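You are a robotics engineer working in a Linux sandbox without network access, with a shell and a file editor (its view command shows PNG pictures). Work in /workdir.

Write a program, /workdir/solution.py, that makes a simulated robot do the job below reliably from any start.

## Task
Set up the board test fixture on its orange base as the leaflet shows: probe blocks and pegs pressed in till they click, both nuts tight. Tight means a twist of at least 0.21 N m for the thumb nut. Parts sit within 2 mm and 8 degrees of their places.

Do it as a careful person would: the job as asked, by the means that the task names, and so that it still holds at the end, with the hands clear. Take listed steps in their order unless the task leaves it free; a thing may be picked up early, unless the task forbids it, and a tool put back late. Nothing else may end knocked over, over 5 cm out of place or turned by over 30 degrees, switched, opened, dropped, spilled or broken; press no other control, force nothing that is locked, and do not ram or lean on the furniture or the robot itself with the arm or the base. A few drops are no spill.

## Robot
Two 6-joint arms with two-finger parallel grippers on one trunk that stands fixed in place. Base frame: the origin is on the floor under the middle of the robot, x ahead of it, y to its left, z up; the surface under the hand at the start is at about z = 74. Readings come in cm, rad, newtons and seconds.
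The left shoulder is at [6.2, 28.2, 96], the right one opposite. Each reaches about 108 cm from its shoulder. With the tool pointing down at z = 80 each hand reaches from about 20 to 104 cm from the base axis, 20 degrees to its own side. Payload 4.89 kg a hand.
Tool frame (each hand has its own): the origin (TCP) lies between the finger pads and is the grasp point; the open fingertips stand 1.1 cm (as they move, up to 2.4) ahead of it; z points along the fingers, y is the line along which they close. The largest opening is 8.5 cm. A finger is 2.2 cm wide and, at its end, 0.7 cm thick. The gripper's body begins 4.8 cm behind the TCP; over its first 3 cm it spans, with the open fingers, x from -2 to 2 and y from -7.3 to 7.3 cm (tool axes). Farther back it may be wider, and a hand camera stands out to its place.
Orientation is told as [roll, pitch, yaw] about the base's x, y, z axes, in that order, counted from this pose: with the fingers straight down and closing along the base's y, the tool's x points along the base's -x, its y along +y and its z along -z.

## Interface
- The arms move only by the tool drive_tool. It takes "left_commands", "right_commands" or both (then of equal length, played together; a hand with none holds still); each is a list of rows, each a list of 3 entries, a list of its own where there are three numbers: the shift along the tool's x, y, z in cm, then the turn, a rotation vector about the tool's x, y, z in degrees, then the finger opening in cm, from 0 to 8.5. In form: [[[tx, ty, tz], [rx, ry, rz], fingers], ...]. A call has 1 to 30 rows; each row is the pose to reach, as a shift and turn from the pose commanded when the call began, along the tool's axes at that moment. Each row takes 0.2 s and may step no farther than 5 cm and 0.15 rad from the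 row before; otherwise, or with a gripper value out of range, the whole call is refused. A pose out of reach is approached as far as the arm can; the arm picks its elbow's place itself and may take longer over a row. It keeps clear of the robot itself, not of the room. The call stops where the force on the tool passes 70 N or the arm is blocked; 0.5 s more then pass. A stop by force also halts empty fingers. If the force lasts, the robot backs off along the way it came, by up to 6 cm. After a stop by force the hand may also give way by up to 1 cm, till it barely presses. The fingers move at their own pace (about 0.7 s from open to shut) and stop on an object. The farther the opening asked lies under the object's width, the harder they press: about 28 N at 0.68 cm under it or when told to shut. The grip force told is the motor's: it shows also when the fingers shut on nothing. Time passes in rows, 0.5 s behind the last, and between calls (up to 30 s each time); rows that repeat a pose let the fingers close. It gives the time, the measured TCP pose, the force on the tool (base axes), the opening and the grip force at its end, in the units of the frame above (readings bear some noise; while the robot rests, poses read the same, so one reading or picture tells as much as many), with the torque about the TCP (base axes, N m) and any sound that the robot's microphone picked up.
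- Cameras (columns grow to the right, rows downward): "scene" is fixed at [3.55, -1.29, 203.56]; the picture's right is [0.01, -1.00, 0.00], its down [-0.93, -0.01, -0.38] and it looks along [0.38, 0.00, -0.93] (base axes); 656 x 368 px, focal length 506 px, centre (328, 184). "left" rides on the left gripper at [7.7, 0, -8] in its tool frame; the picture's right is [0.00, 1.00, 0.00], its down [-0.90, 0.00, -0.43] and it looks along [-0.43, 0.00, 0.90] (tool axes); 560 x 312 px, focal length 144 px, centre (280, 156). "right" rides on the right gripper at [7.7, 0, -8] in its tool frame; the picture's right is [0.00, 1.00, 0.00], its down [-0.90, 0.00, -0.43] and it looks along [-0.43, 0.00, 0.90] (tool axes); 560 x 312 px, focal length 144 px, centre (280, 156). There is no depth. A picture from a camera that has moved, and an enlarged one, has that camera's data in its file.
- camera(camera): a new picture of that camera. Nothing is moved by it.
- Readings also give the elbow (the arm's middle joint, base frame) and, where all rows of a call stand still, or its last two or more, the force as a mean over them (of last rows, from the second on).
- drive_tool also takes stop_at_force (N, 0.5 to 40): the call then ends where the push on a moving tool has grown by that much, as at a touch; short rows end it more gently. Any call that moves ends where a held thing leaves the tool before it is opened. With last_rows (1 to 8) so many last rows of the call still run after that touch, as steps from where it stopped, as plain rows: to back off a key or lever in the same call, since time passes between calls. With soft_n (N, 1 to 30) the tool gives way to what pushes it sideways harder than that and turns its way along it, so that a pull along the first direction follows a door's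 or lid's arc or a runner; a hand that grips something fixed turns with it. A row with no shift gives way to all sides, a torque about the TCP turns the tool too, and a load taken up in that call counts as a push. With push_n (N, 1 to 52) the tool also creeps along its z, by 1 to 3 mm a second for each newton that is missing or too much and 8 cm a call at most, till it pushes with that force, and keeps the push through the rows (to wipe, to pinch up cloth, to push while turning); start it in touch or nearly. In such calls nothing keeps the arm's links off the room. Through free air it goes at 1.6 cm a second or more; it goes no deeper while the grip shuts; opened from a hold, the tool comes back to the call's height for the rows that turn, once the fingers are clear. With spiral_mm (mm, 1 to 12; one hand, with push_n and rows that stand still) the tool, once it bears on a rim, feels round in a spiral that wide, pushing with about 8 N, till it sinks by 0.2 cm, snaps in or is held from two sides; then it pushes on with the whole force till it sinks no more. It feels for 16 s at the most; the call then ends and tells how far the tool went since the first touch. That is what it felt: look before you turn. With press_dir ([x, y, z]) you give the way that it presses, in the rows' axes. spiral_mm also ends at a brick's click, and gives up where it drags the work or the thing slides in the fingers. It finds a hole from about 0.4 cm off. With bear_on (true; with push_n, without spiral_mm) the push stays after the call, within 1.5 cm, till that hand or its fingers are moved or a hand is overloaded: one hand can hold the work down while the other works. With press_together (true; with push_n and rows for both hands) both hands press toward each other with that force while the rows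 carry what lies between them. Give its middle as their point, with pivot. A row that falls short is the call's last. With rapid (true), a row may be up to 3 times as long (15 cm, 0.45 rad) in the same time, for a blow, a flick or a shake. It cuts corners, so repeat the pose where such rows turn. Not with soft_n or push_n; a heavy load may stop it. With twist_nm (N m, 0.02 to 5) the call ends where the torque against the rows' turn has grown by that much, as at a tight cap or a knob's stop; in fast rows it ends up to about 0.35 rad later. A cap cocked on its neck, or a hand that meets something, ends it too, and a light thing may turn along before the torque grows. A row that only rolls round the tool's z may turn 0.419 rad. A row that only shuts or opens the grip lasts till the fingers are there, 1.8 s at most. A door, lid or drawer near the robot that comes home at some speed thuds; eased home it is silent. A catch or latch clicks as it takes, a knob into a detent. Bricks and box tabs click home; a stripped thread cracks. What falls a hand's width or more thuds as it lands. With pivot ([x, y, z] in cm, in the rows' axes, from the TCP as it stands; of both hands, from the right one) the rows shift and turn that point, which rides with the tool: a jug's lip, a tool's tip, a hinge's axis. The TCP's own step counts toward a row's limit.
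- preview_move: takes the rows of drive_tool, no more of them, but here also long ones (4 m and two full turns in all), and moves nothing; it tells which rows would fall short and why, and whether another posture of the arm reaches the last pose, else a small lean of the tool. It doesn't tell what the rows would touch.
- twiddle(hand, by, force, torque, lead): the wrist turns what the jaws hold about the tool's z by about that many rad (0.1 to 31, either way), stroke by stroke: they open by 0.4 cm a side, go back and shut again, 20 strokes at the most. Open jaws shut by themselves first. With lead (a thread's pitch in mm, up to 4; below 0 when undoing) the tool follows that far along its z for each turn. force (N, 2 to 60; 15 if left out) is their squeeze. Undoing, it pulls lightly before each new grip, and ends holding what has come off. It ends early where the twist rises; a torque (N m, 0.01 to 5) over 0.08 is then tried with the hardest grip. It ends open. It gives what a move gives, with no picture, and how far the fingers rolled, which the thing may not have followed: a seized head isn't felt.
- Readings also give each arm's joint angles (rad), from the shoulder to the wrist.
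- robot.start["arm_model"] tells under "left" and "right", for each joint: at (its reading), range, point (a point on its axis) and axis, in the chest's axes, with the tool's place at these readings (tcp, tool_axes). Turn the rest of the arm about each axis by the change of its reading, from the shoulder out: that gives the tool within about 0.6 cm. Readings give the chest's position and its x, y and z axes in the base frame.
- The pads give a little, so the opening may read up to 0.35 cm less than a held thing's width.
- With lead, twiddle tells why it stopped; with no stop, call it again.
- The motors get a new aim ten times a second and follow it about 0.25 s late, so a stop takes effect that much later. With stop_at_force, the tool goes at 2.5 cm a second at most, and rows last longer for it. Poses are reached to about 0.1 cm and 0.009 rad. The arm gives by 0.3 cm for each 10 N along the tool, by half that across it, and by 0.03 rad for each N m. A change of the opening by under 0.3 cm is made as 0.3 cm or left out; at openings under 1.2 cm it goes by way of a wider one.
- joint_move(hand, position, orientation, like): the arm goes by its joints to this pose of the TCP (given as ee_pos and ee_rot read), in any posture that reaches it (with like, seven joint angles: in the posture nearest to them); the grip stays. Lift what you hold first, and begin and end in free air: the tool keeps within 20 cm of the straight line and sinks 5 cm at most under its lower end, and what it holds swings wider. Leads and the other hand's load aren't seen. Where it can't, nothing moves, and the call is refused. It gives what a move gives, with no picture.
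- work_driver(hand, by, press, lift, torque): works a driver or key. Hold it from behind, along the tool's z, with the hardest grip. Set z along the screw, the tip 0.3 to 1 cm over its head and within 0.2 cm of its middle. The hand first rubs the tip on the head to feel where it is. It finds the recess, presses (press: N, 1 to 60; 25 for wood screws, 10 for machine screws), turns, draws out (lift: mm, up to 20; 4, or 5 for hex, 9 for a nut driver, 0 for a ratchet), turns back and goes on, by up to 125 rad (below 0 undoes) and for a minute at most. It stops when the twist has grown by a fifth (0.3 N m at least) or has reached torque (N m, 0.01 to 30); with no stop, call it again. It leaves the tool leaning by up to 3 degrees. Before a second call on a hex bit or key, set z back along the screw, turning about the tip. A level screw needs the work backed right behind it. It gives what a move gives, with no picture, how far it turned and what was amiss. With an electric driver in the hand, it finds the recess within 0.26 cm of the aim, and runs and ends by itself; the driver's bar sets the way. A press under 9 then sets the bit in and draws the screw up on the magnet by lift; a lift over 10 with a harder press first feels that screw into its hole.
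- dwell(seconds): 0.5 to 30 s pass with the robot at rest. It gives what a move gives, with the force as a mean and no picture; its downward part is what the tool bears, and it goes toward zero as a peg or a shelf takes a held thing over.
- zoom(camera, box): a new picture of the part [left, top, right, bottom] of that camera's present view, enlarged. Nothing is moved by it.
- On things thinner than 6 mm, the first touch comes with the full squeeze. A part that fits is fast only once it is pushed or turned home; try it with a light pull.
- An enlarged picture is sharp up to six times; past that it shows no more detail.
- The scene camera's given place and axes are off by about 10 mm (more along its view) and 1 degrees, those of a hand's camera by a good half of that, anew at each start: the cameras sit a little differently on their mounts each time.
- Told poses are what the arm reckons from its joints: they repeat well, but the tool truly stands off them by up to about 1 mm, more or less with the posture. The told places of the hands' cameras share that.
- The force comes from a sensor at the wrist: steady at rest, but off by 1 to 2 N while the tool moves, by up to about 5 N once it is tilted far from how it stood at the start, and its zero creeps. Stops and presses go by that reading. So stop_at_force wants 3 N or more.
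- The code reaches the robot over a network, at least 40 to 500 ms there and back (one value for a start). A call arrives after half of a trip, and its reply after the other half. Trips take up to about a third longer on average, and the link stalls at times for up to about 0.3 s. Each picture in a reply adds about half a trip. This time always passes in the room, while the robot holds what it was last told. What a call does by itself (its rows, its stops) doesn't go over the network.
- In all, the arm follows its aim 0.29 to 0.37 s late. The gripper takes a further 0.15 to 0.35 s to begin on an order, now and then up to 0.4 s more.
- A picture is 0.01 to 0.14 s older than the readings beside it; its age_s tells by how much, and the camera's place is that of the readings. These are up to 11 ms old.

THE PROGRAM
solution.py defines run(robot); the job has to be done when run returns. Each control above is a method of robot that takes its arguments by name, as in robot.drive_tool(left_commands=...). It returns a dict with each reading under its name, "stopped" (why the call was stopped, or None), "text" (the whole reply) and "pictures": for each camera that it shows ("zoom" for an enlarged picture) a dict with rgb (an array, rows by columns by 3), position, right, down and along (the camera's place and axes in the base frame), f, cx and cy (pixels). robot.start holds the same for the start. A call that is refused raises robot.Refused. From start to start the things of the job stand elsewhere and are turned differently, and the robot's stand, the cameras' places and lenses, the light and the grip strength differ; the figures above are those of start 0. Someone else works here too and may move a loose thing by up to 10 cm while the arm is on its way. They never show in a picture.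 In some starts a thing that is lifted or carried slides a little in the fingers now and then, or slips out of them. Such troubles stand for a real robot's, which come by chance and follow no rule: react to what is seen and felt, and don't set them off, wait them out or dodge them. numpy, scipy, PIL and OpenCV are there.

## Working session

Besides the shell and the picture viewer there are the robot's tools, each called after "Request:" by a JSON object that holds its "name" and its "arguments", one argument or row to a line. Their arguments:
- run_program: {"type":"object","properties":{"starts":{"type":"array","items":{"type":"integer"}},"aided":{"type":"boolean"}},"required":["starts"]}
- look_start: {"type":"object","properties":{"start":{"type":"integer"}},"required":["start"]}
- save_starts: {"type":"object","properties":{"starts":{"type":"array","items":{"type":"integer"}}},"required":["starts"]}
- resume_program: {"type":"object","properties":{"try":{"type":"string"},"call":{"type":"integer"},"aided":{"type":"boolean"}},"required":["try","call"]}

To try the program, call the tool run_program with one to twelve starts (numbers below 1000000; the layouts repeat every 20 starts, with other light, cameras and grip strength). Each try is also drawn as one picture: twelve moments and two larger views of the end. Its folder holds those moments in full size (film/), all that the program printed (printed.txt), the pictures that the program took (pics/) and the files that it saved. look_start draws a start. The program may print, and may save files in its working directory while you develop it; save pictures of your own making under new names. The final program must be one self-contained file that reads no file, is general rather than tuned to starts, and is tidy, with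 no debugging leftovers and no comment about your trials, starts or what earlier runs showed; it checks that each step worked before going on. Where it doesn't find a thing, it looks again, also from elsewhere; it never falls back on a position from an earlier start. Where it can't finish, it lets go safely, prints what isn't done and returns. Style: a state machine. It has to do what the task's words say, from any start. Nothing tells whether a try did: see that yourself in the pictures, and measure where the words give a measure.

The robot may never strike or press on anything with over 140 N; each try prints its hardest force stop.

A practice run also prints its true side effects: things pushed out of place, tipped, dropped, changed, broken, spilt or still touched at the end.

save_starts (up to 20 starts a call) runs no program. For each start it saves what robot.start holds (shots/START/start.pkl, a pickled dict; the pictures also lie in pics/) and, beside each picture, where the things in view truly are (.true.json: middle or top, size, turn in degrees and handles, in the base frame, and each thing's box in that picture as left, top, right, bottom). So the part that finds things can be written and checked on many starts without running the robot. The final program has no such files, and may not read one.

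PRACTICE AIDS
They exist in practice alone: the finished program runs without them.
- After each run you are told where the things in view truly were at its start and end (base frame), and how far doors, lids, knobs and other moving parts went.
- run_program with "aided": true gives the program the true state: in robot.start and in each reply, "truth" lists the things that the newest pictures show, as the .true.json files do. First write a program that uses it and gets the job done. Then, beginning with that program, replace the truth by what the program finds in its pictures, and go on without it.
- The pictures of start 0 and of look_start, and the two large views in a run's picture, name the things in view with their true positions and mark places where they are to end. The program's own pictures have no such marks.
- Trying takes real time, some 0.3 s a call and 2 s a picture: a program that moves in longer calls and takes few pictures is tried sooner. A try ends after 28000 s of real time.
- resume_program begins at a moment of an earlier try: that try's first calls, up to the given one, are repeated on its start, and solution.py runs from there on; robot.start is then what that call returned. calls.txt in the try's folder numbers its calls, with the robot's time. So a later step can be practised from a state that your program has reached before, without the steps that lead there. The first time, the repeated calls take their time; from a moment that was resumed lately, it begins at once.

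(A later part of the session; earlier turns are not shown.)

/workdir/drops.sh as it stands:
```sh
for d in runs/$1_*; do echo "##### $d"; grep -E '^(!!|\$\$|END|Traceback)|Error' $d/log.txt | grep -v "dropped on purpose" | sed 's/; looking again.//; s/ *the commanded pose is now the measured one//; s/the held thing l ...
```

Request:
{"name": "run_program", "arguments": {
  "starts": [122,125,128,129,130,135,136,138,120,121,123,124],
  "aided": true
}}

```text
start 122: the program ran to its end; ended at 1342 s after 735 calls; force stops 0; side effects: none; picture: runs/030_start122/film.png
truly, at the start (base frame, cm): fixture base middle [60.5, -4.0, 79.6], turned 174.0 degrees; support post middle [47.1, 14.0, 79.0], turned -96.0 degrees; support post middle [51.6, 13.5, 79.0], turned -96.0 degrees; support post middle [56.2, 13.0, 79.0], turned -96.0 degrees; support post middle [60.8, 12.5, 79.0], turned -96.0 degrees; main board middle [70.7, -27.0, 76.0], turned 84.0 degrees; pressure bridge middle [44.2, -7.0, 76.3], turned -92.0 degrees; spacer sleeve middle [49.3, -24.3, 77.4], turned 44.0 degrees; spacer sleeve middle [42.2, -40.4, 76.6], turned 37.0 degrees; blue probe block middle [46.6, 9.5, 78.7], turned -96.0 degrees; red probe block middle [51.2, 9.0, 78.7], turned -96.0 degrees; green probe block middle [55.7, 8.6, 78.7], turned -96.0 degrees; yellow probe block middle [60.3, 8.1, 78.7], turned -96.0 degrees; pressure peg middle [72.2, 7.2, 74.6], turned -43.0 degrees; pressure peg middle [36.2, 4.5, 74.6], turned -60.0 degrees; pressure peg middle [68.3, 27.2, 74.6], turned 35.0 degrees
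truly, at the end (base frame, cm): fixture base middle [60.5, -4.0, 79.6], turned 175.0 degrees; support post middle [66.2, -6.7, 78.2], turned -95.0 degrees; support post middle [54.3, -5.5, 78.2], turned -96.0 degrees; support post middle [54.7, -1.3, 78.2], turned -75.0 degrees; support post middle [66.6, -2.5, 78.2], turned 18.0 degrees; main board middle [60.5, -4.0, 80.4], turned 175.0 degrees; pressure bridge middle [60.4, -4.0, 82.9], turned -5.0 degrees; spacer sleeve middle [69.6, -4.9, 79.8], turned 52.0 degrees; spacer sleeve middle [51.3, -3.1, 79.8], turned 26.0 degrees; blue probe block middle [59.3, -4.7, 77.9], turned 174.0 degrees; red probe block middle [63.7, -5.1, 77.9], turned 174.0 degrees; green probe block middle [57.3, -2.9, 78.0], turned 175.0 degrees; yellow probe block middle [61.6, -3.3, 77.9], turned 174.0 degrees; pressure peg middle [64.6, -2.7, 82.3], turned -35.0 degrees; pressure peg middle [56.6, -2.0, 82.3], turned -45.0 degrees; pressure peg middle [64.3, -5.9, 82.3], turned 84.0 degrees

start 125: the program ran to its end; ended at 986 s after 588 calls; force stops 0; side effects: none; picture: runs/030_start125/film.png
truly, at the start (base frame, cm): fixture base middle [65.3, 4.9, 79.6], turned 92.0 degrees; support post middle [54.3, 27.0, 79.0], turned -89.0 degrees; support post middle [58.9, 27.1, 79.0], turned -89.0 degrees; support post middle [63.5, 27.2, 79.0], turned -89.0 degrees; support post middle [68.1, 27.3, 79.0], turned -89.0 degrees; main board middle [68.9, -28.2, 75.8], turned 150.0 degrees; pressure bridge middle [51.8, 3.9, 76.3], turned -96.0 degrees; spacer sleeve middle [43.5, -5.1, 76.6], turned -145.0 degrees; spacer sleeve middle [43.5, -11.9, 76.6], turned -24.0 degrees; blue probe block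 middle [54.4, 22.5, 78.7], turned -89.0 degrees; red probe block middle [59.0, 22.6, 78.7], turned -89.0 degrees; green probe block middle [63.6, 22.7, 78.7], turned -89.0 degrees; yellow probe block middle [68.2, 22.8, 78.7], turned -89.0 degrees; pressure peg middle [53.1, 17.9, 74.6], turned -177.0 degrees; pressure peg middle [44.9, 21.5, 74.6], turned 118.0 degrees; pressure peg middle [52.0, 38.1, 74.6], turned -35.0 degrees
truly, at the end (base frame, cm): fixture base middle [65.3, 4.9, 79.6], turned 92.0 degrees; support post middle [62.9, 10.8, 78.2], turned 63.0 degrees; support post middle [67.1, 11.0, 78.2], turned -87.0 degrees; support post middle [67.6, -1.0, 78.2], turned -87.0 degrees; support post middle [63.4, -1.2, 78.2], turned -102.0 degrees; main board middle [65.2, 4.9, 80.3], turned 92.0 degrees; pressure bridge middle [65.3, 4.9, 82.9], turned -88.0 degrees; spacer sleeve middle [65.7, -4.3, 79.8], turned -146.0 degrees; spacer sleeve middle [64.9, 14.1, 79.8], turned -27.0 degrees; blue probe block middle [64.4, 6.0, 77.9], turned -88.0 degrees; red probe block middle [64.6, 1.6, 77.9], turned -88.0 degrees; green probe block middle [65.9, 8.2, 77.9], turned -87.0 degrees; yellow probe block middle [66.1, 3.8, 77.9], turned -88.0 degrees; pressure peg middle [63.5, 8.8, 82.3], turned -166.0 degrees; pressure peg middle [67.0, 0.9, 82.3], turned 116.0 degrees; pressure peg middle [63.8, 0.8, 82.3], turned -136.0 degrees

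start 128: the program ran to its end; ended at 1202 s after 586 calls; force stops 0; side effects: none; picture: runs/030_start128/film.png
truly, at the start (base frame, cm): fixture base middle [71.3, 2.6, 79.6], turned -180.0 degrees; support post middle [62.8, 23.7, 79.0], turned -90.0 degrees; support post middle [67.4, 23.7, 79.0], turned -90.0 degrees; support post middle [72.0, 23.6, 79.0], turned -90.0 degrees; support post middle [76.6, 23.6, 79.0], turned -90.0 degrees; main board middle [73.5, -22.5, 76.5], turned -53.0 degrees; pressure bridge middle [53.5, 2.8, 76.3], turned -87.0 degrees; spacer sleeve middle [52.8, -28.9, 77.4], turned 57.0 degrees; spacer sleeve middle [75.7, -7.0, 76.6], turned 62.0 degrees; blue probe block middle [62.8, 19.2, 78.7], turned -90.0 degrees; red probe block middle [67.4, 19.2, 78.7], turned -90.0 degrees; green probe block middle [72.0, 19.1, 78.7], turned -90.0 degrees; yellow probe block middle [76.6, 19.1, 78.7], turned -90.0 degrees; pressure peg middle [62.0, 12.0, 74.6], turned 165.0 degrees; pressure peg middle [74.7, 12.5, 74.6], turned 4.0 degrees; pressure peg middle [71.1, -5.9, 74.6], turned 49.0 degrees
truly, at the end (base frame, cm): fixture base middle [71.3, 2.6, 79.6], turned -180.0 degrees; support post middle [77.3, 0.6, 78.2], turned -108.0 degrees; support post middle [77.3, 4.7, 78.2], turned -150.0 degrees; support post middle [65.3, 4.7, 78.2], turned -89.0 degrees; support post middle [77.3, 7.9, 77.8], turned -156.0 degrees; main board middle [73.5, -22.5, 76.5], turned -53.0 degrees; pressure bridge middle [53.5, 2.8, 76.3], turned -87.0 degrees; spacer sleeve middle [52.8, -28.9, 77.4], turned 57.0 degrees; spacer sleeve middle [75.7, -7.0, 76.6], turned 62.0 degrees; blue probe block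 middle [70.2, 1.8, 77.9], turned -180.0 degrees; red probe block middle [74.6, 1.8, 77.9], turned -180.0 degrees; green probe block middle [68.0, 3.4, 77.9], turned -179.0 degrees; yellow probe block middle [72.4, 3.4, 77.9], turned -179.0 degrees; pressure peg middle [62.0, 12.0, 74.6], turned 165.0 degrees; pressure peg middle [75.6, 9.6, 74.6], turned 86.0 degrees; pressure peg middle [71.2, -5.9, 74.6], turned 22.0 degrees
Not done: the post at [6.  2.1] on the base.
Not done: the board at [0. 0.] on the base.
Not done: the sleeve at [-9.2  0. ] on the base.
Not done: the sleeve at [9.2 0. ] on the base.
Not done: the bridge at [0. 0.] on the base.
Not done: the nut at [-9.2  0. ] on the base.
Not done: the nut at [9.2 0. ] on the base.
Not done: the peg at [-4.  -1.6] on the base.
Not done: the peg at [-4.   1.6] on the base.
Not done: the peg at [ 4.  -1.6] on the base.
Not done: the peg at [4.  1.6] on the base.

start 129: the program ran to its end; ended at 941 s after 492 calls; force stops 0; side effects: none; picture: runs/030_start129/film.png
truly, at the start (base frame, cm): fixture base middle [53.7, 3.0, 79.6], turned -90.0 degrees; support post middle [39.1, 23.2, 79.0], turned -89.0 degrees; support post middle [43.7, 23.3, 79.0], turned -89.0 degrees; support post middle [48.3, 23.4, 79.0], turned -89.0 degrees; support post middle [52.9, 23.4, 79.0], turned -89.0 degrees; main board middle [60.8, -18.8, 76.5], turned 46.0 degrees; pressure bridge middle [38.1, 3.5, 76.3], turned -90.0 degrees; spacer sleeve middle [44.6, -8.8, 76.6], turned -137.0 degrees; spacer sleeve middle [49.2, -29.1, 76.6], turned 110.0 degrees; blue probe block middle [39.1, 18.7, 78.7], turned -89.0 degrees; red probe block middle [43.7, 18.8, 78.7], turned -89.0 degrees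; green probe block middle [48.3, 18.9, 78.7], turned -89.0 degrees; yellow probe block middle [52.9, 18.9, 78.7], turned -89.0 degrees; pressure peg middle [66.4, 7.1, 74.6], turned -154.0 degrees; pressure peg middle [53.4, 40.0, 74.6], turned -8.0 degrees; pressure peg middle [66.0, 27.5, 74.6], turned 125.0 degrees
truly, at the end (base frame, cm): fixture base middle [53.7, 3.0, 79.6], turned -90.0 degrees; support post middle [55.8, 9.0, 78.2], turned -75.0 degrees; support post middle [51.6, -3.0, 78.2], turned -90.0 degrees; support post middle [52.6, 14.9, 74.7], turned 93.0 degrees; support post middle [51.6, 9.0, 78.2], turned -75.0 degrees; main board middle [60.8, -18.8, 76.5], turned 46.0 degrees; pressure bridge middle [38.1, 3.5, 76.3], turned -90.0 degrees; spacer sleeve middle [44.6, -8.8, 76.6], turned -137.0 degrees; spacer sleeve middle [49.2, -29.1, 76.6], turned 110.0 degrees; blue probe block middle [54.5, 1.9, 77.9], turned -89.0 degrees; red probe block middle [54.5, 6.3, 77.9], turned -90.0 degrees; green probe block middle [52.9, -0.3, 77.9], turned 90.0 degrees; yellow probe block middle [52.9, 4.1, 77.9], turned -90.0 degrees; pressure peg middle [66.4, 7.1, 74.6], turned -154.0 degrees; pressure peg middle [53.4, 40.0, 74.6], turned -8.0 degrees; pressure peg middle [66.0, 27.5, 74.6], turned 125.0 degrees
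Not done: the post at [6.  2.1] on the base.
Not done: the board at [0. 0.] on the base.
Not done: the sleeve at [-9.2  0. ] on the base.
Not done: the sleeve at [9.2 0. ] on the base.
Not done: the bridge at [0. 0.] on the base.
Not done: the nut at [-9.2  0. ] on the base.
Not done: the nut at [9.2 0. ] on the base.
Not done: the peg at [-4.  -1.6] on the base.
Not done: the peg at [-4.   1.6] on the base.
Not done: the peg at [ 4.  -1.6] on the base.
Not done: the peg at [4.  1.6] on the base.

start 130: the program ran to its end; ended at 943 s after 502 calls; force stops 0; side effects: none; picture: runs/030_start130/film.png
truly, at the start (base frame, cm): fixture base middle [54.5, 5.3, 79.6], turned 81.0 degrees; support post middle [38.9, 29.7, 79.0], turned -102.0 degrees; support post middle [43.4, 28.8, 79.0], turned -102.0 degrees; support post middle [47.9, 27.8, 79.0], turned -102.0 degrees; support post middle [52.4, 26.9, 79.0], turned -102.0 degrees; main board middle [61.8, -22.2, 76.3], turned -71.0 degrees; pressure bridge middle [39.2, 3.0, 76.3], turned -92.0 degrees; spacer sleeve middle [65.8, 4.1, 76.6], turned 38.0 degrees; spacer sleeve middle [42.6, -11.2, 76.6], turned -164.0 degrees; blue probe block middle [38.0, 25.3, 78.7], turned -102.0 degrees; red probe block middle [42.5, 24.4, 78.7], turned -102.0 degrees; green probe block middle [47.0, 23.4, 78.7], turned -102.0 degrees; yellow probe block middle [51.5, 22.5, 78.7], turned -102.0 degrees; pressure peg middle [44.6, 3.9, 74.6], turned 54.0 degrees; pressure peg middle [31.9, -3.3, 74.6], turned -132.0 degrees; pressure peg middle [32.6, 10.8, 74.6], turned 97.0 degrees
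truly, at the end (base frame, cm): fixture base middle [54.5, 5.3, 79.6], turned 81.0 degrees; support post middle [47.7, 8.4, 74.7], turned -5.0 degrees; support post middle [51.5, -0.3, 78.2], turned -68.0 degrees; support post middle [57.5, 10.9, 78.2], turned -99.0 degrees; support post middle [55.7, -0.9, 78.2], turned -112.0 degrees; main board middle [61.8, -22.2, 76.3], turned -71.0 degrees; pressure bridge middle [39.2, 3.0, 76.3], turned -92.0 degrees; spacer sleeve middle [65.8, 4.1, 76.6], turned 38.0 degrees; spacer sleeve middle [42.6, -11.2, 76.6], turned -164.0 degrees; blue probe block middle [53.9, 6.5, 77.9], turned -98.0 degrees; red probe block middle [53.2, 2.2, 77.9], turned -99.0 degrees; green probe block middle [55.8, 8.4, 77.9], turned -99.0 degrees; yellow probe block middle [55.1, 4.1, 77.9], turned -99.0 degrees; pressure peg middle [44.6, 3.9, 74.6], turned 54.0 degrees; pressure peg middle [31.9, -3.3, 74.6], turned -132.0 degrees; pressure peg middle [32.6, 10.8, 74.6], turned 97.0 degrees
Not done: the post at [6.  2.1] on the base.
Not done: the board at [0. 0.] on the base.
Not done: the sleeve at [-9.2  0. ] on the base.
Not done: the sleeve at [9.2 0. ] on the base.
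Not done: the bridge at [0. 0.] on the base.
Not done: the nut at [-9.2  0. ] on the base.
Not done: the nut at [9.2 0. ] on the base.
Not done: the peg at [-4.  -1.6] on the base.
Not done: the peg at [-4.   1.6] on the base.
Not done: the peg at [ 4.  -1.6] on the base.
Not done: the peg at [4.  1.6] on the base.

start 135: the program ran to its end; ended at 689 s after 301 calls; force stops 0; side effects: none; picture: runs/030_start135/film.png
truly, at the start (base frame, cm): fixture base middle [66.1, 1.5, 79.6], turned -147.0 degrees; support post middle [52.4, 26.4, 79.0], turned -88.0 degrees; support post middle [57.0, 26.5, 79.0], turned -88.0 degrees; support post middle [61.5, 26.7, 79.0], turned -88.0 degrees; support post middle [66.1, 26.8, 79.0], turned -88.0 degrees; main board middle [72.4, -23.9, 76.2], turned 173.0 degrees; pressure bridge middle [49.2, 3.0, 76.3], turned -92.0 degrees; spacer sleeve middle [72.1, 17.9, 76.6], turned -126.0 degrees; spacer sleeve middle [44.1, -16.6, 76.6], turned 5.0 degrees; blue probe block middle [52.5, 21.9, 78.7], turned -88.0 degrees; red probe block middle [57.1, 22.0, 78.7], turned -88.0 degrees; green probe block middle [61.7, 22.2, 78.7], turned -88.0 degrees; yellow probe block middle [66.3, 22.3, 78.7], turned -88.0 degrees; pressure peg middle [40.9, 3.3, 74.5], turned 150.0 degrees; pressure peg middle [75.6, 39.8, 74.6], turned 119.0 degrees; pressure peg middle [42.6, 12.4, 74.6], turned -43.0 degrees
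truly, at the end (base frame, cm): fixture base middle [66.1, 1.5, 79.6], turned -147.0 degrees; support post middle [52.3, 26.4, 79.0], turned -88.0 degrees; support post middle [56.9, 26.5, 79.0], turned -88.0 degrees; support post middle [71.8, 6.5, 77.9], turned -68.0 degrees; support post middle [66.1, 26.8, 79.0], turned -88.0 degrees; main board middle [72.4, -23.9, 76.2], turned 173.0 degrees; pressure bridge middle [49.2, 3.0, 76.3], turned -92.0 degrees; spacer sleeve middle [72.1, 17.9, 76.6], turned -126.0 degrees; spacer sleeve middle [44.1, -16.6, 76.6], turned 5.0 degrees; blue probe block middle [65.6, 0.2, 77.9], turned -147.0 degrees; red probe block middle [69.3, 2.6, 77.9], turned -148.0 degrees; green probe block middle [62.9, 0.4, 77.9], turned -148.0 degrees; yellow probe block middle [66.6, 2.8, 77.9], turned -147.0 degrees; pressure peg middle [40.9, 3.3, 74.5], turned 150.0 degrees; pressure peg middle [75.6, 39.8, 74.6], turned 119.0 degrees; pressure peg middle [42.6, 12.4, 74.6], turned -43.0 degrees
Not done: the post at [-6.  -2.1] on the base.
Not done: the post at [-6.   2.1] on the base.
Not done: the post at [ 6.  -2.1] on the base.
Not done: the post at [6.  2.1] on the base.
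Not done: the board at [0. 0.] on the base.
Not done: the sleeve at [-9.2  0. ] on the base.
Not done: the sleeve at [9.2 0. ] on the base.
Not done: the bridge at [0. 0.] on the base.
Not done: the nut at [-9.2  0. ] on the base.
Not done: the nut at [9.2 0. ] on the base.
Not done: the peg at [-4.  -1.6] on the base.
Not done: the peg at [-4.   1.6] on the base.
Not done: the peg at [ 4.  -1.6] on the base.
Not done: the peg at [4.  1.6] on the base.

start 136: the program ran to its end; ended at 958 s after 565 calls; force stops 0; side effects: none; picture: runs/030_start136/film.png
truly, at the start (base frame, cm): fixture base middle [58.7, -12.0, 79.6], turned -90.0 degrees; support post middle [42.3, 11.5, 79.0], turned -83.0 degrees; support post middle [46.8, 12.0, 79.0], turned -83.0 degrees; support post middle [51.4, 12.6, 79.0], turned -83.0 degrees; support post middle [56.0, 13.1, 79.0], turned -83.0 degrees; main board middle [67.0, -44.5, 76.1], turned -117.0 degrees; pressure bridge middle [46.1, -13.3, 76.3], turned -101.0 degrees; spacer sleeve middle [70.7, -21.2, 76.6], turned -63.0 degrees; spacer sleeve middle [38.0, -22.7, 76.6], turned -15.0 degrees; blue probe block middle [42.8, 7.0, 78.7], turned -83.0 degrees; red probe block middle [47.4, 7.5, 78.7], turned -83.0 degrees; green probe block middle [52.0, 8.1, 78.7], turned -83.0 degrees; yellow probe block middle [56.5, 8.6, 78.7], turned -83.0 degrees; pressure peg middle [69.8, -2.7, 74.6], turned -16.0 degrees; pressure peg middle [39.0, 20.6, 74.6], turned 47.0 degrees; pressure peg middle [60.1, 27.3, 74.6], turned 54.0 degrees
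truly, at the end (base frame, cm): fixture base middle [58.7, -12.0, 79.6], turned -90.0 degrees; support post middle [56.6, -18.0, 78.2], turned -165.0 degrees; support post middle [60.8, -18.0, 78.2], turned -88.0 degrees; support post middle [60.8, -6.0, 78.2], turned -90.0 degrees; support post middle [56.6, -6.0, 78.2], turned -75.0 degrees; main board middle [58.7, -12.1, 80.3], turned -90.0 degrees; pressure bridge middle [58.7, -12.1, 82.9], turned -90.0 degrees; spacer sleeve middle [58.7, -2.8, 79.8], turned -56.0 degrees; spacer sleeve middle [58.7, -21.2, 79.8], turned -9.0 degrees; blue probe block middle [59.5, -13.1, 77.9], turned -90.0 degrees; red probe block middle [59.4, -8.7, 77.9], turned -90.0 degrees; green probe block middle [57.9, -15.3, 77.9], turned -90.0 degrees; yellow probe block middle [57.9, -10.9, 77.9], turned -90.0 degrees; pressure peg middle [60.3, -8.1, 82.3], turned -42.0 degrees; pressure peg middle [60.3, -16.1, 82.3], turned 79.0 degrees; pressure peg middle [57.1, -8.1, 82.3], turned 53.0 degrees

start 138: the program ran to its end; ended at 984 s after 531 calls; force stops 0; side effects: none; picture: runs/030_start138/film.png
truly, at the start (base frame, cm): fixture base middle [68.7, -2.0, 79.6], turned -90.0 degrees; support post middle [55.4, 19.1, 79.0], turned -86.0 degrees; support post middle [59.9, 19.4, 79.0], turned -86.0 degrees; support post middle [64.5, 19.7, 79.0], turned -86.0 degrees; support post middle [69.1, 20.0, 79.0], turned -86.0 degrees; main board middle [77.1, -36.8, 74.7], turned 10.0 degrees; pressure bridge middle [55.1, -1.0, 76.3], turned -97.0 degrees; spacer sleeve middle [45.9, -4.1, 76.6], turned 89.0 degrees; spacer sleeve middle [51.7, -34.3, 76.6], turned 104.0 degrees; blue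 probe block middle [55.6, 14.6, 78.7], turned -86.0 degrees; red probe block middle [60.2, 14.9, 78.7], turned -86.0 degrees; green probe block middle [64.8, 15.2, 78.7], turned -86.0 degrees; yellow probe block middle [69.4, 15.5, 78.7], turned -86.0 degrees; pressure peg middle [67.5, 32.5, 74.6], turned 59.0 degrees; pressure peg middle [76.1, 34.2, 74.6], turned -86.0 degrees; pressure peg middle [79.9, 4.3, 74.6], turned -31.0 degrees
truly, at the end (base frame, cm): fixture base middle [68.7, -2.0, 79.6], turned -90.0 degrees; support post middle [66.6, 4.0, 78.2], turned -105.0 degrees; support post middle [60.5, 2.1, 74.7], turned 156.0 degrees; support post middle [70.8, 4.0, 78.2], turned -121.0 degrees; support post middle [66.6, -8.0, 78.2], turned -87.0 degrees; main board middle [77.1, -36.8, 74.7], turned 10.0 degrees; pressure bridge middle [55.1, -1.0, 76.3], turned -97.0 degrees; spacer sleeve middle [45.9, -4.1, 76.6], turned 89.0 degrees; spacer sleeve middle [51.7, -34.3, 76.6], turned 104.0 degrees; blue probe block middle [69.5, -3.1, 77.9], turned -90.0 degrees; red probe block middle [69.5, 1.3, 77.9], turned -90.0 degrees; green probe block middle [67.9, -5.3, 77.9], turned -90.0 degrees; yellow probe block middle [67.9, -0.9, 77.9], turned -91.0 degrees; pressure peg middle [67.5, 32.5, 74.6], turned 59.0 degrees; pressure peg middle [76.1, 34.2, 74.6], turned -86.0 degrees; pressure peg middle [79.9, 4.3, 74.6], turned -31.0 degrees
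Not done: the post at [6.  2.1] on the base.
Not done: the board at [0. 0.] on the base.
Not done: the sleeve at [-9.2  0. ] on the base.
Not done: the sleeve at [9.2 0. ] on the base.
Not done: the bridge at [0. 0.] on the base.
Not done: the nut at [-9.2  0. ] on the base.
Not done: the nut at [9.2 0. ] on the base.
Not done: the peg at [-4.  -1.6] on the base.
Not done: the peg at [-4.   1.6] on the base.
Not done: the peg at [ 4.  -1.6] on the base.
Not done: the peg at [4.  1.6] on the base.

start 120: the program ran to its end; ended at 1171 s after 571 calls; force stops 0; side effects: none; picture: runs/030_start120/film.png
truly, at the start (base frame, cm): fixture base middle [63.7, -2.0, 79.6], turned -90.0 degrees; support post middle [53.8, 20.5, 79.0], turned -90.0 degrees; support post middle [58.4, 20.5, 79.0], turned -90.0 degrees; support post middle [63.0, 20.5, 79.0], turned -90.0 degrees; support post middle [67.6, 20.5, 79.0], turned -90.0 degrees; main board middle [69.5, -24.6, 76.4], turned 158.0 degrees; pressure bridge middle [44.9, -2.3, 76.3], turned -87.0 degrees; spacer sleeve middle [77.4, -6.2, 76.6], turned -59.0 degrees; spacer sleeve middle [43.4, -24.1, 76.6], turned 101.0 degrees; blue probe block middle [53.8, 16.0, 78.7], turned -90.0 degrees; red probe block middle [58.4, 16.0, 78.7], turned -90.0 degrees; green probe block middle [63.0, 16.0, 78.7], turned -90.0 degrees; yellow probe block middle [67.6, 16.0, 78.7], turned -90.0 degrees; pressure peg middle [53.5, 9.5, 74.6], turned 61.0 degrees; pressure peg middle [47.1, 16.4, 74.6], turned 114.0 degrees; pressure peg middle [75.2, 20.0, 74.6], turned -150.0 degrees
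truly, at the end (base frame, cm): fixture base middle [63.7, -2.0, 79.6], turned -90.0 degrees; support post middle [61.6, 4.0, 78.2], turned 75.0 degrees; support post middle [65.8, -8.0, 78.2], turned -90.0 degrees; support post middle [65.8, 4.0, 78.2], turned -17.0 degrees; support post middle [61.6, -8.0, 78.2], turned -89.0 degrees; main board middle [63.7, -2.0, 80.3], turned -90.0 degrees; pressure bridge middle [63.7, -2.1, 82.9], turned -90.0 degrees; spacer sleeve middle [63.6, 7.2, 79.8], turned -66.0 degrees; spacer sleeve middle [63.7, -11.2, 79.8], turned 108.0 degrees; blue probe block middle [64.5, -3.1, 77.9], turned -90.0 degrees; red probe block middle [64.5, 1.3, 77.9], turned -90.0 degrees; green probe block middle [62.9, -5.3, 77.9], turned -90.0 degrees; yellow probe block middle [62.9, -0.9, 77.9], turned -90.0 degrees; pressure peg middle [62.1, 1.9, 82.3], turned 80.0 degrees; pressure peg middle [62.1, -6.1, 82.3], turned 26.0 degrees; pressure peg middle [65.3, -6.1, 82.3], turned -170.0 degrees

start 121: the program ran to its end; ended at 1004 s after 464 calls; force stops 0; side effects: none; picture: runs/030_start121/film.png
truly, at the start (base frame, cm): fixture base middle [68.7, 3.0, 79.6], turned -90.0 degrees; support post middle [57.9, 25.7, 79.0], turned -88.0 degrees; support post middle [62.5, 25.9, 79.0], turned -88.0 degrees; support post middle [67.1, 26.0, 79.0], turned -88.0 degrees; support post middle [71.7, 26.2, 79.0], turned -88.0 degrees; main board middle [54.9, -31.4, 74.7], turned -177.0 degrees; pressure bridge middle [54.7, 2.0, 76.3], turned -91.0 degrees; spacer sleeve middle [79.9, -4.7, 76.6], turned 9.0 degrees; spacer sleeve middle [47.4, -8.4, 76.6], turned -162.0 degrees; blue probe block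 middle [58.1, 21.2, 78.7], turned -88.0 degrees; red probe block middle [62.7, 21.4, 78.7], turned -88.0 degrees; green probe block middle [67.3, 21.5, 78.7], turned -88.0 degrees; yellow probe block middle [71.9, 21.7, 78.7], turned -88.0 degrees; pressure peg middle [56.1, 15.4, 74.6], turned -172.0 degrees; pressure peg middle [65.8, 16.5, 74.6], turned -21.0 degrees; pressure peg middle [79.2, 11.3, 74.6], turned -115.0 degrees
truly, at the end (base frame, cm): fixture base middle [68.7, 3.0, 79.6], turned -90.0 degrees; support post middle [70.8, 9.0, 78.2], turned -45.0 degrees; support post middle [65.4, 6.4, 77.9], turned 55.0 degrees; support post middle [66.6, 9.0, 78.2], turned -75.0 degrees; support post middle [66.6, -3.0, 78.2], turned -90.0 degrees; main board middle [54.9, -31.4, 74.7], turned -177.0 degrees; pressure bridge middle [54.7, 2.0, 76.3], turned -91.0 degrees; spacer sleeve middle [79.9, -4.7, 76.6], turned 9.0 degrees; spacer sleeve middle [47.4, -8.4, 76.6], turned -162.0 degrees; blue probe block middle [69.5, 1.9, 77.9], turned -90.0 degrees; red probe block middle [69.5, 6.3, 77.9], turned -90.0 degrees; green probe block middle [67.9, -0.3, 77.9], turned -90.0 degrees; yellow probe block middle [67.9, 4.1, 77.9], turned -90.0 degrees; pressure peg middle [56.1, 15.4, 74.6], turned -172.0 degrees; pressure peg middle [65.8, 16.5, 74.6], turned -21.0 degrees; pressure peg middle [79.2, 11.3, 74.6], turned -115.0 degrees
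Not done: the post at [6.  2.1] on the base.
Not done: the board at [0. 0.] on the base.
Not done: the sleeve at [-9.2  0. ] on the base.
Not done: the sleeve at [9.2 0. ] on the base.
Not done: the bridge at [0. 0.] on the base.
Not done: the nut at [-9.2  0. ] on the base.
Not done: the nut at [9.2 0. ] on the base.
Not done: the peg at [-4.  -1.6] on the base.
Not done: the peg at [-4.   1.6] on the base.
Not done: the peg at [ 4.  -1.6] on the base.
Not done: the peg at [4.  1.6] on the base.

start 123: the program ran to its end; ended at 1652 s after 785 calls; force stops 0; side effects: none; picture: runs/030_start123/film.png
truly, at the start (base frame, cm): fixture base middle [62.1, -6.2, 79.6], turned 178.0 degrees; support post middle [43.7, 22.0, 79.0], turned -100.0 degrees; support post middle [48.3, 21.2, 79.0], turned -100.0 degrees; support post middle [52.8, 20.4, 79.0], turned -100.0 degrees; support post middle [57.3, 19.6, 79.0], turned -100.0 degrees; main board middle [65.0, -33.9, 75.8], turned 145.0 degrees; pressure bridge middle [44.7, -3.7, 76.3], turned -95.0 degrees; spacer sleeve middle [44.0, -28.2, 77.4], turned 13.0 degrees; spacer sleeve middle [38.4, -2.6, 76.6], turned -179.0 degrees; blue probe block middle [42.9, 17.6, 78.7], turned -100.0 degrees; red probe block middle [47.5, 16.8, 78.7], turned -100.0 degrees; green probe block middle [52.0, 16.0, 78.7], turned -100.0 degrees; yellow probe block middle [56.5, 15.1, 78.7], turned -100.0 degrees; pressure peg middle [63.6, 35.6, 74.6], turned 168.0 degrees; pressure peg middle [56.3, 4.3, 74.6], turned 121.0 degrees; pressure peg middle [37.0, 5.5, 74.6], turned -155.0 degrees
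truly, at the end (base frame, cm): fixture base middle [62.1, -6.2, 79.6], turned 178.0 degrees; support post middle [56.2, -3.9, 78.2], turned -71.0 degrees; support post middle [68.2, -4.3, 78.2], turned -93.0 degrees; support post middle [68.0, -8.5, 78.2], turned -107.0 degrees; support post middle [56.0, -8.1, 78.2], turned 85.0 degrees; main board middle [62.1, -6.2, 80.3], turned 178.0 degrees; pressure bridge middle [63.6, 3.3, 74.5], turned 180.0 degrees; spacer sleeve middle [52.9, -5.9, 79.8], turned 10.0 degrees; spacer sleeve middle [71.3, -6.5, 79.8], turned -167.0 degrees; blue probe block middle [61.0, -7.0, 77.9], turned 178.0 degrees; red probe block middle [65.4, -7.1, 77.9], turned -2.0 degrees; green probe block middle [58.8, -5.3, 77.9], turned -2.0 degrees; yellow probe block middle [63.2, -5.4, 77.9], turned 178.0 degrees; pressure peg middle [63.6, 35.6, 74.6], turned 168.0 degrees; pressure peg middle [35.8, 13.2, 74.6], turned -179.0 degrees; pressure peg middle [37.0, 5.5, 74.6], turned -155.0 degrees
Not done: the bridge at [0. 0.] on the base.
Not done: the nut at [-9.2  0. ] on the base.
Not done: the nut at [9.2 0. ] on the base.
Not done: the peg at [-4.  -1.6] on the base.
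Not done: the peg at [-4.   1.6] on the base.
Not done: the peg at [ 4.  -1.6] on the base.
Not done: the peg at [4.  1.6] on the base.

start 124: the program ran to its end; ended at 643 s after 349 calls; force stops 0; side effects: none; picture: runs/030_start124/film.png
truly, at the start (base frame, cm): fixture base middle [68.7, -2.0, 79.6], turned -90.0 degrees; support post middle [65.5, 22.2, 79.0], turned -106.0 degrees; support post middle [69.9, 21.0, 79.0], turned -106.0 degrees; support post middle [74.3, 19.7, 79.0], turned -106.0 degrees; support post middle [78.7, 18.4, 79.0], turned -106.0 degrees; main board middle [74.0, -22.9, 76.5], turned 166.0 degrees; pressure bridge middle [53.5, -0.9, 76.3], turned -96.0 degrees; spacer sleeve middle [49.1, -25.5, 74.9], turned -89.0 degrees; spacer sleeve middle [46.2, -23.4, 76.6], turned 12.0 degrees; blue probe block middle [64.2, 17.9, 78.7], turned -106.0 degrees; red probe block middle [68.7, 16.6, 78.7], turned -106.0 degrees; green probe block middle [73.1, 15.4, 78.7], turned -106.0 degrees; yellow probe block middle [77.5, 14.1, 78.7], turned -106.0 degrees; pressure peg middle [46.2, -5.5, 74.6], turned -113.0 degrees; pressure peg middle [52.4, 27.6, 74.6], turned 34.0 degrees; pressure peg middle [79.0, -2.5, 74.6], turned 37.0 degrees
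truly, at the end (base frame, cm): fixture base middle [68.7, -2.0, 79.6], turned -90.0 degrees; support post middle [70.8, -8.0, 78.2], turned -142.0 degrees; support post middle [70.8, 4.0, 78.2], turned -120.0 degrees; support post middle [66.6, 4.0, 78.2], turned -105.0 degrees; support post middle [66.6, -8.0, 78.2], turned -105.0 degrees; main board middle [81.8, -1.6, 75.2], turned -79.0 degrees; pressure bridge middle [53.5, -0.9, 76.3], turned -96.0 degrees; spacer sleeve middle [49.1, -25.5, 74.9], turned -89.0 degrees; spacer sleeve middle [46.2, -23.4, 76.6], turned 12.0 degrees; blue probe block middle [69.5, -3.1, 77.9], turned -90.0 degrees; red probe block middle [69.5, 1.3, 77.9], turned -90.0 degrees; green probe block middle [67.9, -5.3, 77.9], turned -90.0 degrees; yellow probe block middle [67.9, -0.9, 77.9], turned -90.0 degrees; pressure peg middle [46.2, -5.5, 74.6], turned -113.0 degrees; pressure peg middle [52.4, 27.6, 74.6], turned 34.0 degrees; pressure peg middle [79.2, -2.7, 74.6], turned -36.0 degrees
Not done: the board at [0. 0.] on the base.
Not done: the sleeve at [-9.2  0. ] on the base.
Not done: the sleeve at [9.2 0. ] on the base.
Not done: the bridge at [0. 0.] on the base.
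Not done: the nut at [-9.2  0. ] on the base.
Not done: the nut at [9.2 0. ] on the base.
Not done: the peg at [-4.  -1.6] on the base.
Not done: the peg at [-4.   1.6] on the base.
Not done: the peg at [ 4.  -1.6] on the base.
Not done: the peg at [4.  1.6] on the base.
```

```bash
cd /workdir; bash drops.sh 030 24 | cut -c1-110
```

```text
##### runs/030_start120
$$ DROP post near [64.96 12.74 92.39]
$$ DROP nut near [56.17 -7.22 92.36]
$$ DROP nut near [ 63.79 -11.22  88.58]
!! The nut isn't home yet.
$$ DROP peg near [47.79 14.49 92.39]
END left 0 clock 1170.7
##### runs/030_start121
$$ DROP blue block near [63.78  1.2  92.48]
$$ DROP post near [63.71  4.66 92.41]
3 !! No post is within reach
4 !! The post is not where it was seen
END left 11 clock 1003.9
##### runs/030_start122
$$ DROP blue block near [62.92  0.7  92.39]
$$ DROP post near [66.78 -2.55 82.38]
$$ DROP post near [57.84  9.9  92.47]
$$ DROP sleeve near [69.67 -4.99 91.53]
$$ DROP sleeve near [ 59.69 -12.53  92.27]
$$ DROP nut near [61.78 -9.15 92.34]
$$ DROP peg near [55.55 -1.59 92.38]
!! No peg is within reach
2 !! The peg is not where it was seen
2 !! No peg is within reach
$$ GAVE UP peg
END left 0 clock 1341.8
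##### runs/030_start123
$$ DROP red block near [64.05 -1.26 92.4 ]
$$ DROP green block near [64.07 -1.25 92.32]
$$ DROP post near [60.04  9.33 92.42]
$$ DROP post near [56.11 -3.84 82.22]
!! The post is not where it was seen
!! carry: the right arm was stopped: stopped in row 5 (right hand): LEFT;
!! The post is not where it was seen
!! No post is in sight
$$ DROP bridge near [64.27  4.71 92.37]
7 !! No bridge is within reach
END left 7 clock 1652.2
##### runs/030_start124
$$ DROP post near [65.18 17.67 92.42]
$$ DROP board near [68.73 -2.14 92.37]
!! The board isn't in its place; looking for it.
3 !! No board is within reach
END left 10 clock 643.3
##### runs/030_start125
$$ DROP post near [59.5   6.89 92.5 ]
$$ DROP board near [ 71.33 -17.83  92.32]
$$ DROP peg near [54.68 12.16 92.54]
END left 0 clock 985.8
##### runs/030_start128
$$ DROP red block near [71.21 11.36 92.41]
$$ DROP green block near [72.56 12.38 92.36]
$$ DROP post near [74.76 15.51 92.49]
!! carry: the left arm was stopped: stopped in row 6 (left hand): LEFT;
$$ DROP post near [73.03  7.55 92.46]
2 !! No post is within reach
!! The post is not where it was seen
!! No post is within reach
2 !! The post is not where it was seen
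!! No post is within reach
!! The post is not where it was seen
END left 11 clock 1202.2
##### runs/030_start129
$$ DROP green block near [48.4  14.45 92.4 ]
$$ DROP post near [48.6  10.13 92.37]
!! No post is within reach
!! The post is not where it was seen
!! No post is in sight
!! No post is within reach
4 !! The post is not where it was seen
END left 11 clock 941.0
##### runs/030_start130
$$ DROP blue block near [53.9   6.58 82.05]
!! The blue block isn't in its place; looking for it.
$$ DROP post near [59.72  4.1  92.34]
$$ DROP post near [49.86  7.82 92.42]
!! No post is within reach
!! No post is in sight
2 !! The post is not where it was seen
!! No post is in sight
2 !! The post is not where it was seen
END left 11 clock 942.9
##### runs/030_start135
$$ DROP post near [69.98  6.44 92.38]
!! The post isn't in its place; looking for it.
2 !! No post is within reach
2 !! The post is not where it was seen
!! No post is within reach
!! The post is not where it was seen
END left 14 clock 688.4
##### runs/030_start136
$$ DROP post near [49.19  3.32 92.46]
$$ DROP bridge near [ 46.23 -13.4   92.33]
$$ DROP nut near [ 63.82 -10.36  92.31]
END left 0 clock 957.7
##### runs/030_start138
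$$ DROP green block near [63.6  -3.89 92.39]
$$ DROP post near [69.9  16.22 92.37]
$$ DROP post near [63.5  -3.83 92.42]
!! The post is not where it was seen
!! No post is within reach
6 !! The post is not where it was seen
END left 11 clock 983.7
```

```bash
cd /workdir && cat t70.py; for s in 121 128 129 130 135 138; do echo "### $s"; awk '/\$\$ DROP post/{n=NR} {a[NR]=$0} END{for(i=n;i<=NR;i++)print a[i]}' runs/030_start$s/log.txt | grep -E "^(!!|== choose|    (plan|refit)|        post)" | sed 's/; looking again.//; s/ cpu=[0-9]*//' | cut -c1-140 | head -24; done
```

```text
from ana import *
def job_at(run,call):
    f=folder(run); S=pickle.load(open(f+'/snap.pkl','rb')); k=max(n for n in S if n<=call); s=S[k]
    class F: start=pickle.load(open(f+'/start.pkl','rb'))
    j=Job(F); j.tell=print
    for a,(off,g),(aim,op) in zip(j.arms,s['lens'],s['aims']): a.lens.offset,a.lens.gains=off,g; a.T=a.aim=aim; a.opening=a.width=op
    b=j.bench=Bench(pose((*(s['chart']+(36,48)),77.2))); b.base=s['base']
    b.fitted=[Thing(KINDS[n],T) for n,T in s['fitted']]; b.loose=[Thing(KINDS[n],T,sc) for n,T,sc in s['loose']]
    b.tall,b.low=([Solid(T,h) for T,h in s['clutter'] if (h[2]>LOW_CLUTTER)==q] for q in (True,False)); b.free_spots=s['free']; b.rests=[Solid(T,h) for T,h in s.get('rests',[])]
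    j.steps=j.steps[len(j.steps)-s['steps']:]; return j
### 121
!! carry: dropped on purpose
        post [66.31  5.76 77.85] yaw -36.0 tilt 90.0 0.64
        post [58.06 25.73 78.02] yaw 91.8 tilt 0.0 0.64
        post [71.86 26.16 78.02] yaw 91.8 tilt 0.0 0.63
== choose [post 5] t=489 call=258
    plan: False
    plan: True left post at [58.06 25.73 79.12] tilt 0 w 1.3 open 2.5 cost 0.20 final True [70.89  8.97 77.2 ]
    refit: True post [58.06 25.7  78.02] yaw 91.8 tilt 0.0 score 0.58
    plan: True left post at [58.06 25.7  79.12] tilt 0 w 1.3 open 2.5 cost 0.06 final True [70.89  8.97 77.2 ]
    refit: True post [58.05 25.71 78.02] yaw 91.8 tilt 0.0 score 0.64
== choose [post 6] t=556 call=277
    plan: False
    plan: True left post at [71.86 26.16 79.12] tilt 0 w 1.3 open 2.5 cost 0.09 final True [66.68 -3.03 77.2 ]
    refit: True post [71.86 26.14 78.02] yaw 91.8 tilt 0.0 score 0.47
    refit: True post [71.84 26.1  78.02] yaw 91.8 tilt 0.0 score 0.56
    plan: True left post at [71.84 26.1  79.12] tilt 0 w 1.3 open 2.5 cost 0.06 final True [66.68 -3.03 77.2 ]
    refit: True post [71.86 26.11 78.02] yaw 91.8 tilt 0.0 score 0.55
== choose [post 7] t=595 call=299
    plan: False
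!! No post is within reach
        post [66.32  5.81 77.85] yaw -34.2 tilt 90.0 0.65
== choose [post 7] t=620 call=318
    plan: False
!! No post is within reach
### 128
!! carry: dropped on purpose
        post [76.86  8.84 77.85] yaw 112.4 tilt 90.0 0.76
        post [71.98 23.62 78.02] yaw 89.6 tilt 0.0 0.61
== choose [post 6] t=716 call=381
    plan: False
    plan: True left post at [71.98 23.62 79.12] tilt 0 w 1.3 open 2.5 cost 0.13 final True [65.26  4.67 77.2 ]
    refit: True post [71.93 23.59 78.02] yaw 89.6 tilt 0.0 score 0.57
    plan: True left post at [71.93 23.59 79.12] tilt 0 w 1.3 open 2.5 cost 0.06 final True [65.26  4.67 77.2 ]
    refit: True post [71.95 23.58 78.02] yaw 89.6 tilt 0.0 score 0.63
== choose [post 7] t=777 call=400
    plan: False
!! No post is within reach
        post [76.77  8.96 78.29] yaw -160.7 tilt 91.2 0.55
== choose [post 7] t=802 call=425
    plan: False
!! No post is within reach
        post [53.53 21.79 75.15] yaw -0.0 tilt 0.0 0.43
== choose [post 7] t=854 call=445
    plan: True left post at [53.53 21.79 76.25] tilt 0 w 1.3 open 2.5 cost 0.77 final True [65.34  0.47 77.2 ]
    refit: False post [53.53 21.79 75.15] yaw -0.0 tilt 0.0 score 0.43
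    refit: False post [53.53 21.79 75.15] yaw -0.0 tilt 0.0 score 0.43
!! The post is not where it was seen
        post [76.86  8.84 77.85] yaw 112.7 tilt 90.0 0.54
== choose [post 7] t=921 call=475
### 129
!! carry: dropped on purpose
        post [39.11 23.16 78.02] yaw 90.8 tilt 0.0 0.60
        post [43.69 23.21 78.02] yaw 90.8 tilt 0.0 0.59
        post [53.54 15.35 74.65] yaw 12.7 tilt 90.0 0.45
== choose [post 5] t=422 call=263
    plan: True left post at [39.11 23.16 79.12] tilt 0 w 1.3 open 2.5 cost 0.23 final True [55.81  8.93 77.2 ]
    refit: True post [39.04 23.22 78.02] yaw 90.8 tilt 0.0 score 0.53
    plan: True left post at [39.04 23.22 79.12] tilt 0 w 1.3 open 2.5 cost 0.12 final True [55.81  8.93 77.2 ]
    refit: True post [39.08 23.25 78.02] yaw 90.8 tilt 0.0 score 0.53
== choose [post 6] t=484 call=283
    plan: True left post at [43.69 23.21 79.12] tilt 0 w 1.3 open 2.5 cost 0.10 final True [51.6  -3.06 77.2 ]
    refit: True post [43.68 23.3  78.02] yaw 90.8 tilt 0.0 score 0.51
    refit: True post [43.66 23.28 78.15] yaw 90.8 tilt 0.6 score 0.53
    plan: True left post at [43.66 23.29 79.25] tilt 0 w 1.3 open 2.5 cost 0.06 final True [51.6  -3.06 77.2 ]
    refit: True post [43.7  23.31 78.04] yaw 90.8 tilt 0.6 score 0.49
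== choose [post 7] t=516 call=305
    plan: False
!! No post is within reach
        post [38.09 11.63 77.45] yaw -89.2 tilt 90.0 0.35
== choose [post 7] t=537 call=324
    plan: True left post at [38.07 12.73 77.45] tilt 30 w 1.3 open 2.1 cost 4.23 final True [55.84 -3.05 77.2 ]
    refit: False post [38.09 11.63 77.45] yaw -89.2 tilt 90.0 score 0.35
    refit: False post [38.09 11.63 77.45] yaw -89.2 tilt 90.0 score 0.35
!! The post is not where it was seen
### 130
!! carry: dropped on purpose
        post [47.28  7.05 74.65] yaw -104.3 tilt 90.0 0.43
== choose [post 7] t=570 call=342
    plan: False
!! No post is within reach
== choose [post 7] t=622 call=367
!! No post is in sight
        post [ 28.48 -24.69  75.15] yaw -0.0 tilt 0.0 0.36
== choose [post 7] t=672 call=392
    plan: True right post at [ 28.48 -24.69  76.25] tilt 0 w 1.3 open 2.5 cost 1.86 final True [53.39 11.55 77.2 ]
    refit: False post [ 28.48 -24.69  75.15] yaw -0.0 tilt 0.0 score 0.36
    refit: False post [ 28.48 -24.69  75.15] yaw -0.0 tilt 0.0 score 0.36
!! The post is not where it was seen
        post [38.66 -6.78 77.45] yaw -0.6 tilt 90.0 0.36
== choose [post 7] t=729 call=416
    plan: True left post at [37.56 -6.77 77.45] tilt 60 w 1.3 open 2.1 cost 3.70 final True [53.46 11.56 77.2 ]
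    refit: True post [38.63 -6.56 77.45] yaw -0.6 tilt 90.0 score 0.41
    refit: False post [38.63 -6.56 77.45] yaw -0.6 tilt 90.0 score 0.41
!! The post is not where it was seen
== choose [post 7] t=792 call=446
!! No post is in sight
        post [ 62.97 -27.16  75.15] yaw 0.0 tilt 0.0 0.32
== choose [post 7] t=842 call=471
    plan: True right post at [ 62.97 -27.16  76.25] tilt 0 w 1.3 open 2.1 cost 3.75 final True [53.39 11.57 77.2 ]
### 135
!! carry: dropped on purpose
!! The post isn't in its place; looking for it.
        post [70.79  5.98 77.85] yaw -157.5 tilt 90.0 0.61
        post [52.27 26.32 78.02] yaw 91.6 tilt 0.0 0.61
        post [56.86 26.46 78.02] yaw 91.6 tilt 0.0 0.60
        post [66.07 26.74 78.02] yaw 91.6 tilt 0.0 0.59
== choose [post 4] t=324 call=169
    plan: False
    plan: False
!! No post is within reach
        post [52.28 26.36 78.02] yaw 91.8 tilt 0.0 0.48
        post [70.76  6.03 77.97] yaw 110.7 tilt 88.9 0.47
        post [56.9  26.49 78.02] yaw 91.8 tilt 0.0 0.46
        post [66.08 26.74 78.02] yaw 91.8 tilt 0.0 0.46
== choose [post 4] t=385 call=194
    plan: False
!! No post is within reach
        post [46.4  37.27 75.15] yaw -3.5 tilt 0.0 0.43
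        post [48.57 -6.91 77.45] yaw -0.1 tilt 90.0 0.38
        post [49.22 12.64 77.45] yaw -2.7 tilt 90.0 0.34
        post [70.77  6.06 77.85] yaw -158.8 tilt 90.0 0.33
== choose [post 4] t=441 call=214
    plan: True right post at [48.12 12.69 77.45] tilt 30 w 1.3 open 2.1 cost 3.77 final True [69.94  6.45 77.2 ]
    refit: False post [49.22 12.64 77.45] yaw -2.7 tilt 90.0 score 0.34
### 138
!! carry: dropped on purpose
        post [64.53 19.67 78.02] yaw 93.6 tilt 0.0 0.61
        post [69.14 19.97 78.02] yaw 93.6 tilt 0.0 0.59
        post [ 81.85 -35.56  75.15] yaw 0.0 tilt 0.0 0.40
== choose [post 5] t=469 call=289
    plan: True left post at [64.53 19.67 79.12] tilt 0 w 1.3 open 2.5 cost 0.13 final True [70.78  4.02 77.2 ]
    refit: True post [64.54 19.68 78.02] yaw 93.6 tilt 0.0 score 0.54
    plan: True left post at [64.54 19.68 79.12] tilt 0 w 1.3 open 2.5 cost 0.14 final True [70.78  4.02 77.2 ]
    refit: True post [64.53 19.66 78.02] yaw 93.6 tilt 0.0 score 0.51
== choose [post 6] t=528 call=309
    plan: True left post at [69.14 19.97 79.12] tilt 0 w 1.3 open 2.5 cost 0.09 final True [66.55 -8.   77.2 ]
    refit: True post [69.16 20.   78.02] yaw 93.6 tilt 0.0 score 0.64
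    plan: True left post at [69.16 20.   79.12] tilt 0 w 1.3 open 2.5 cost 0.06 final True [66.55 -8.   77.2 ]
    refit: True post [69.14 19.96 78.02] yaw 93.6 tilt 0.0 score 0.62
== choose [post 7] t=558 call=331
    plan: True right post at [ 81.85 -35.56  76.25] tilt 0 w 1.3 open 2.5 cost 0.79 final True [70.82 -8.   77.2 ]
    refit: False post [ 81.85 -35.56  75.15] yaw 0.0 tilt 0.0 score 0.40
    refit: False post [ 81.85 -35.56  75.15] yaw 0.0 tilt 0.0 score 0.40
!! The post is not where it was seen
        post [59.84  0.9  74.65] yaw -117.8 tilt 90.0 0.52
== choose [post 7] t=595 call=361
    plan: False
!! No post is within reach
        post [ 54.18 -10.81  77.45] yaw 179.5 tilt 90.0 0.39
```

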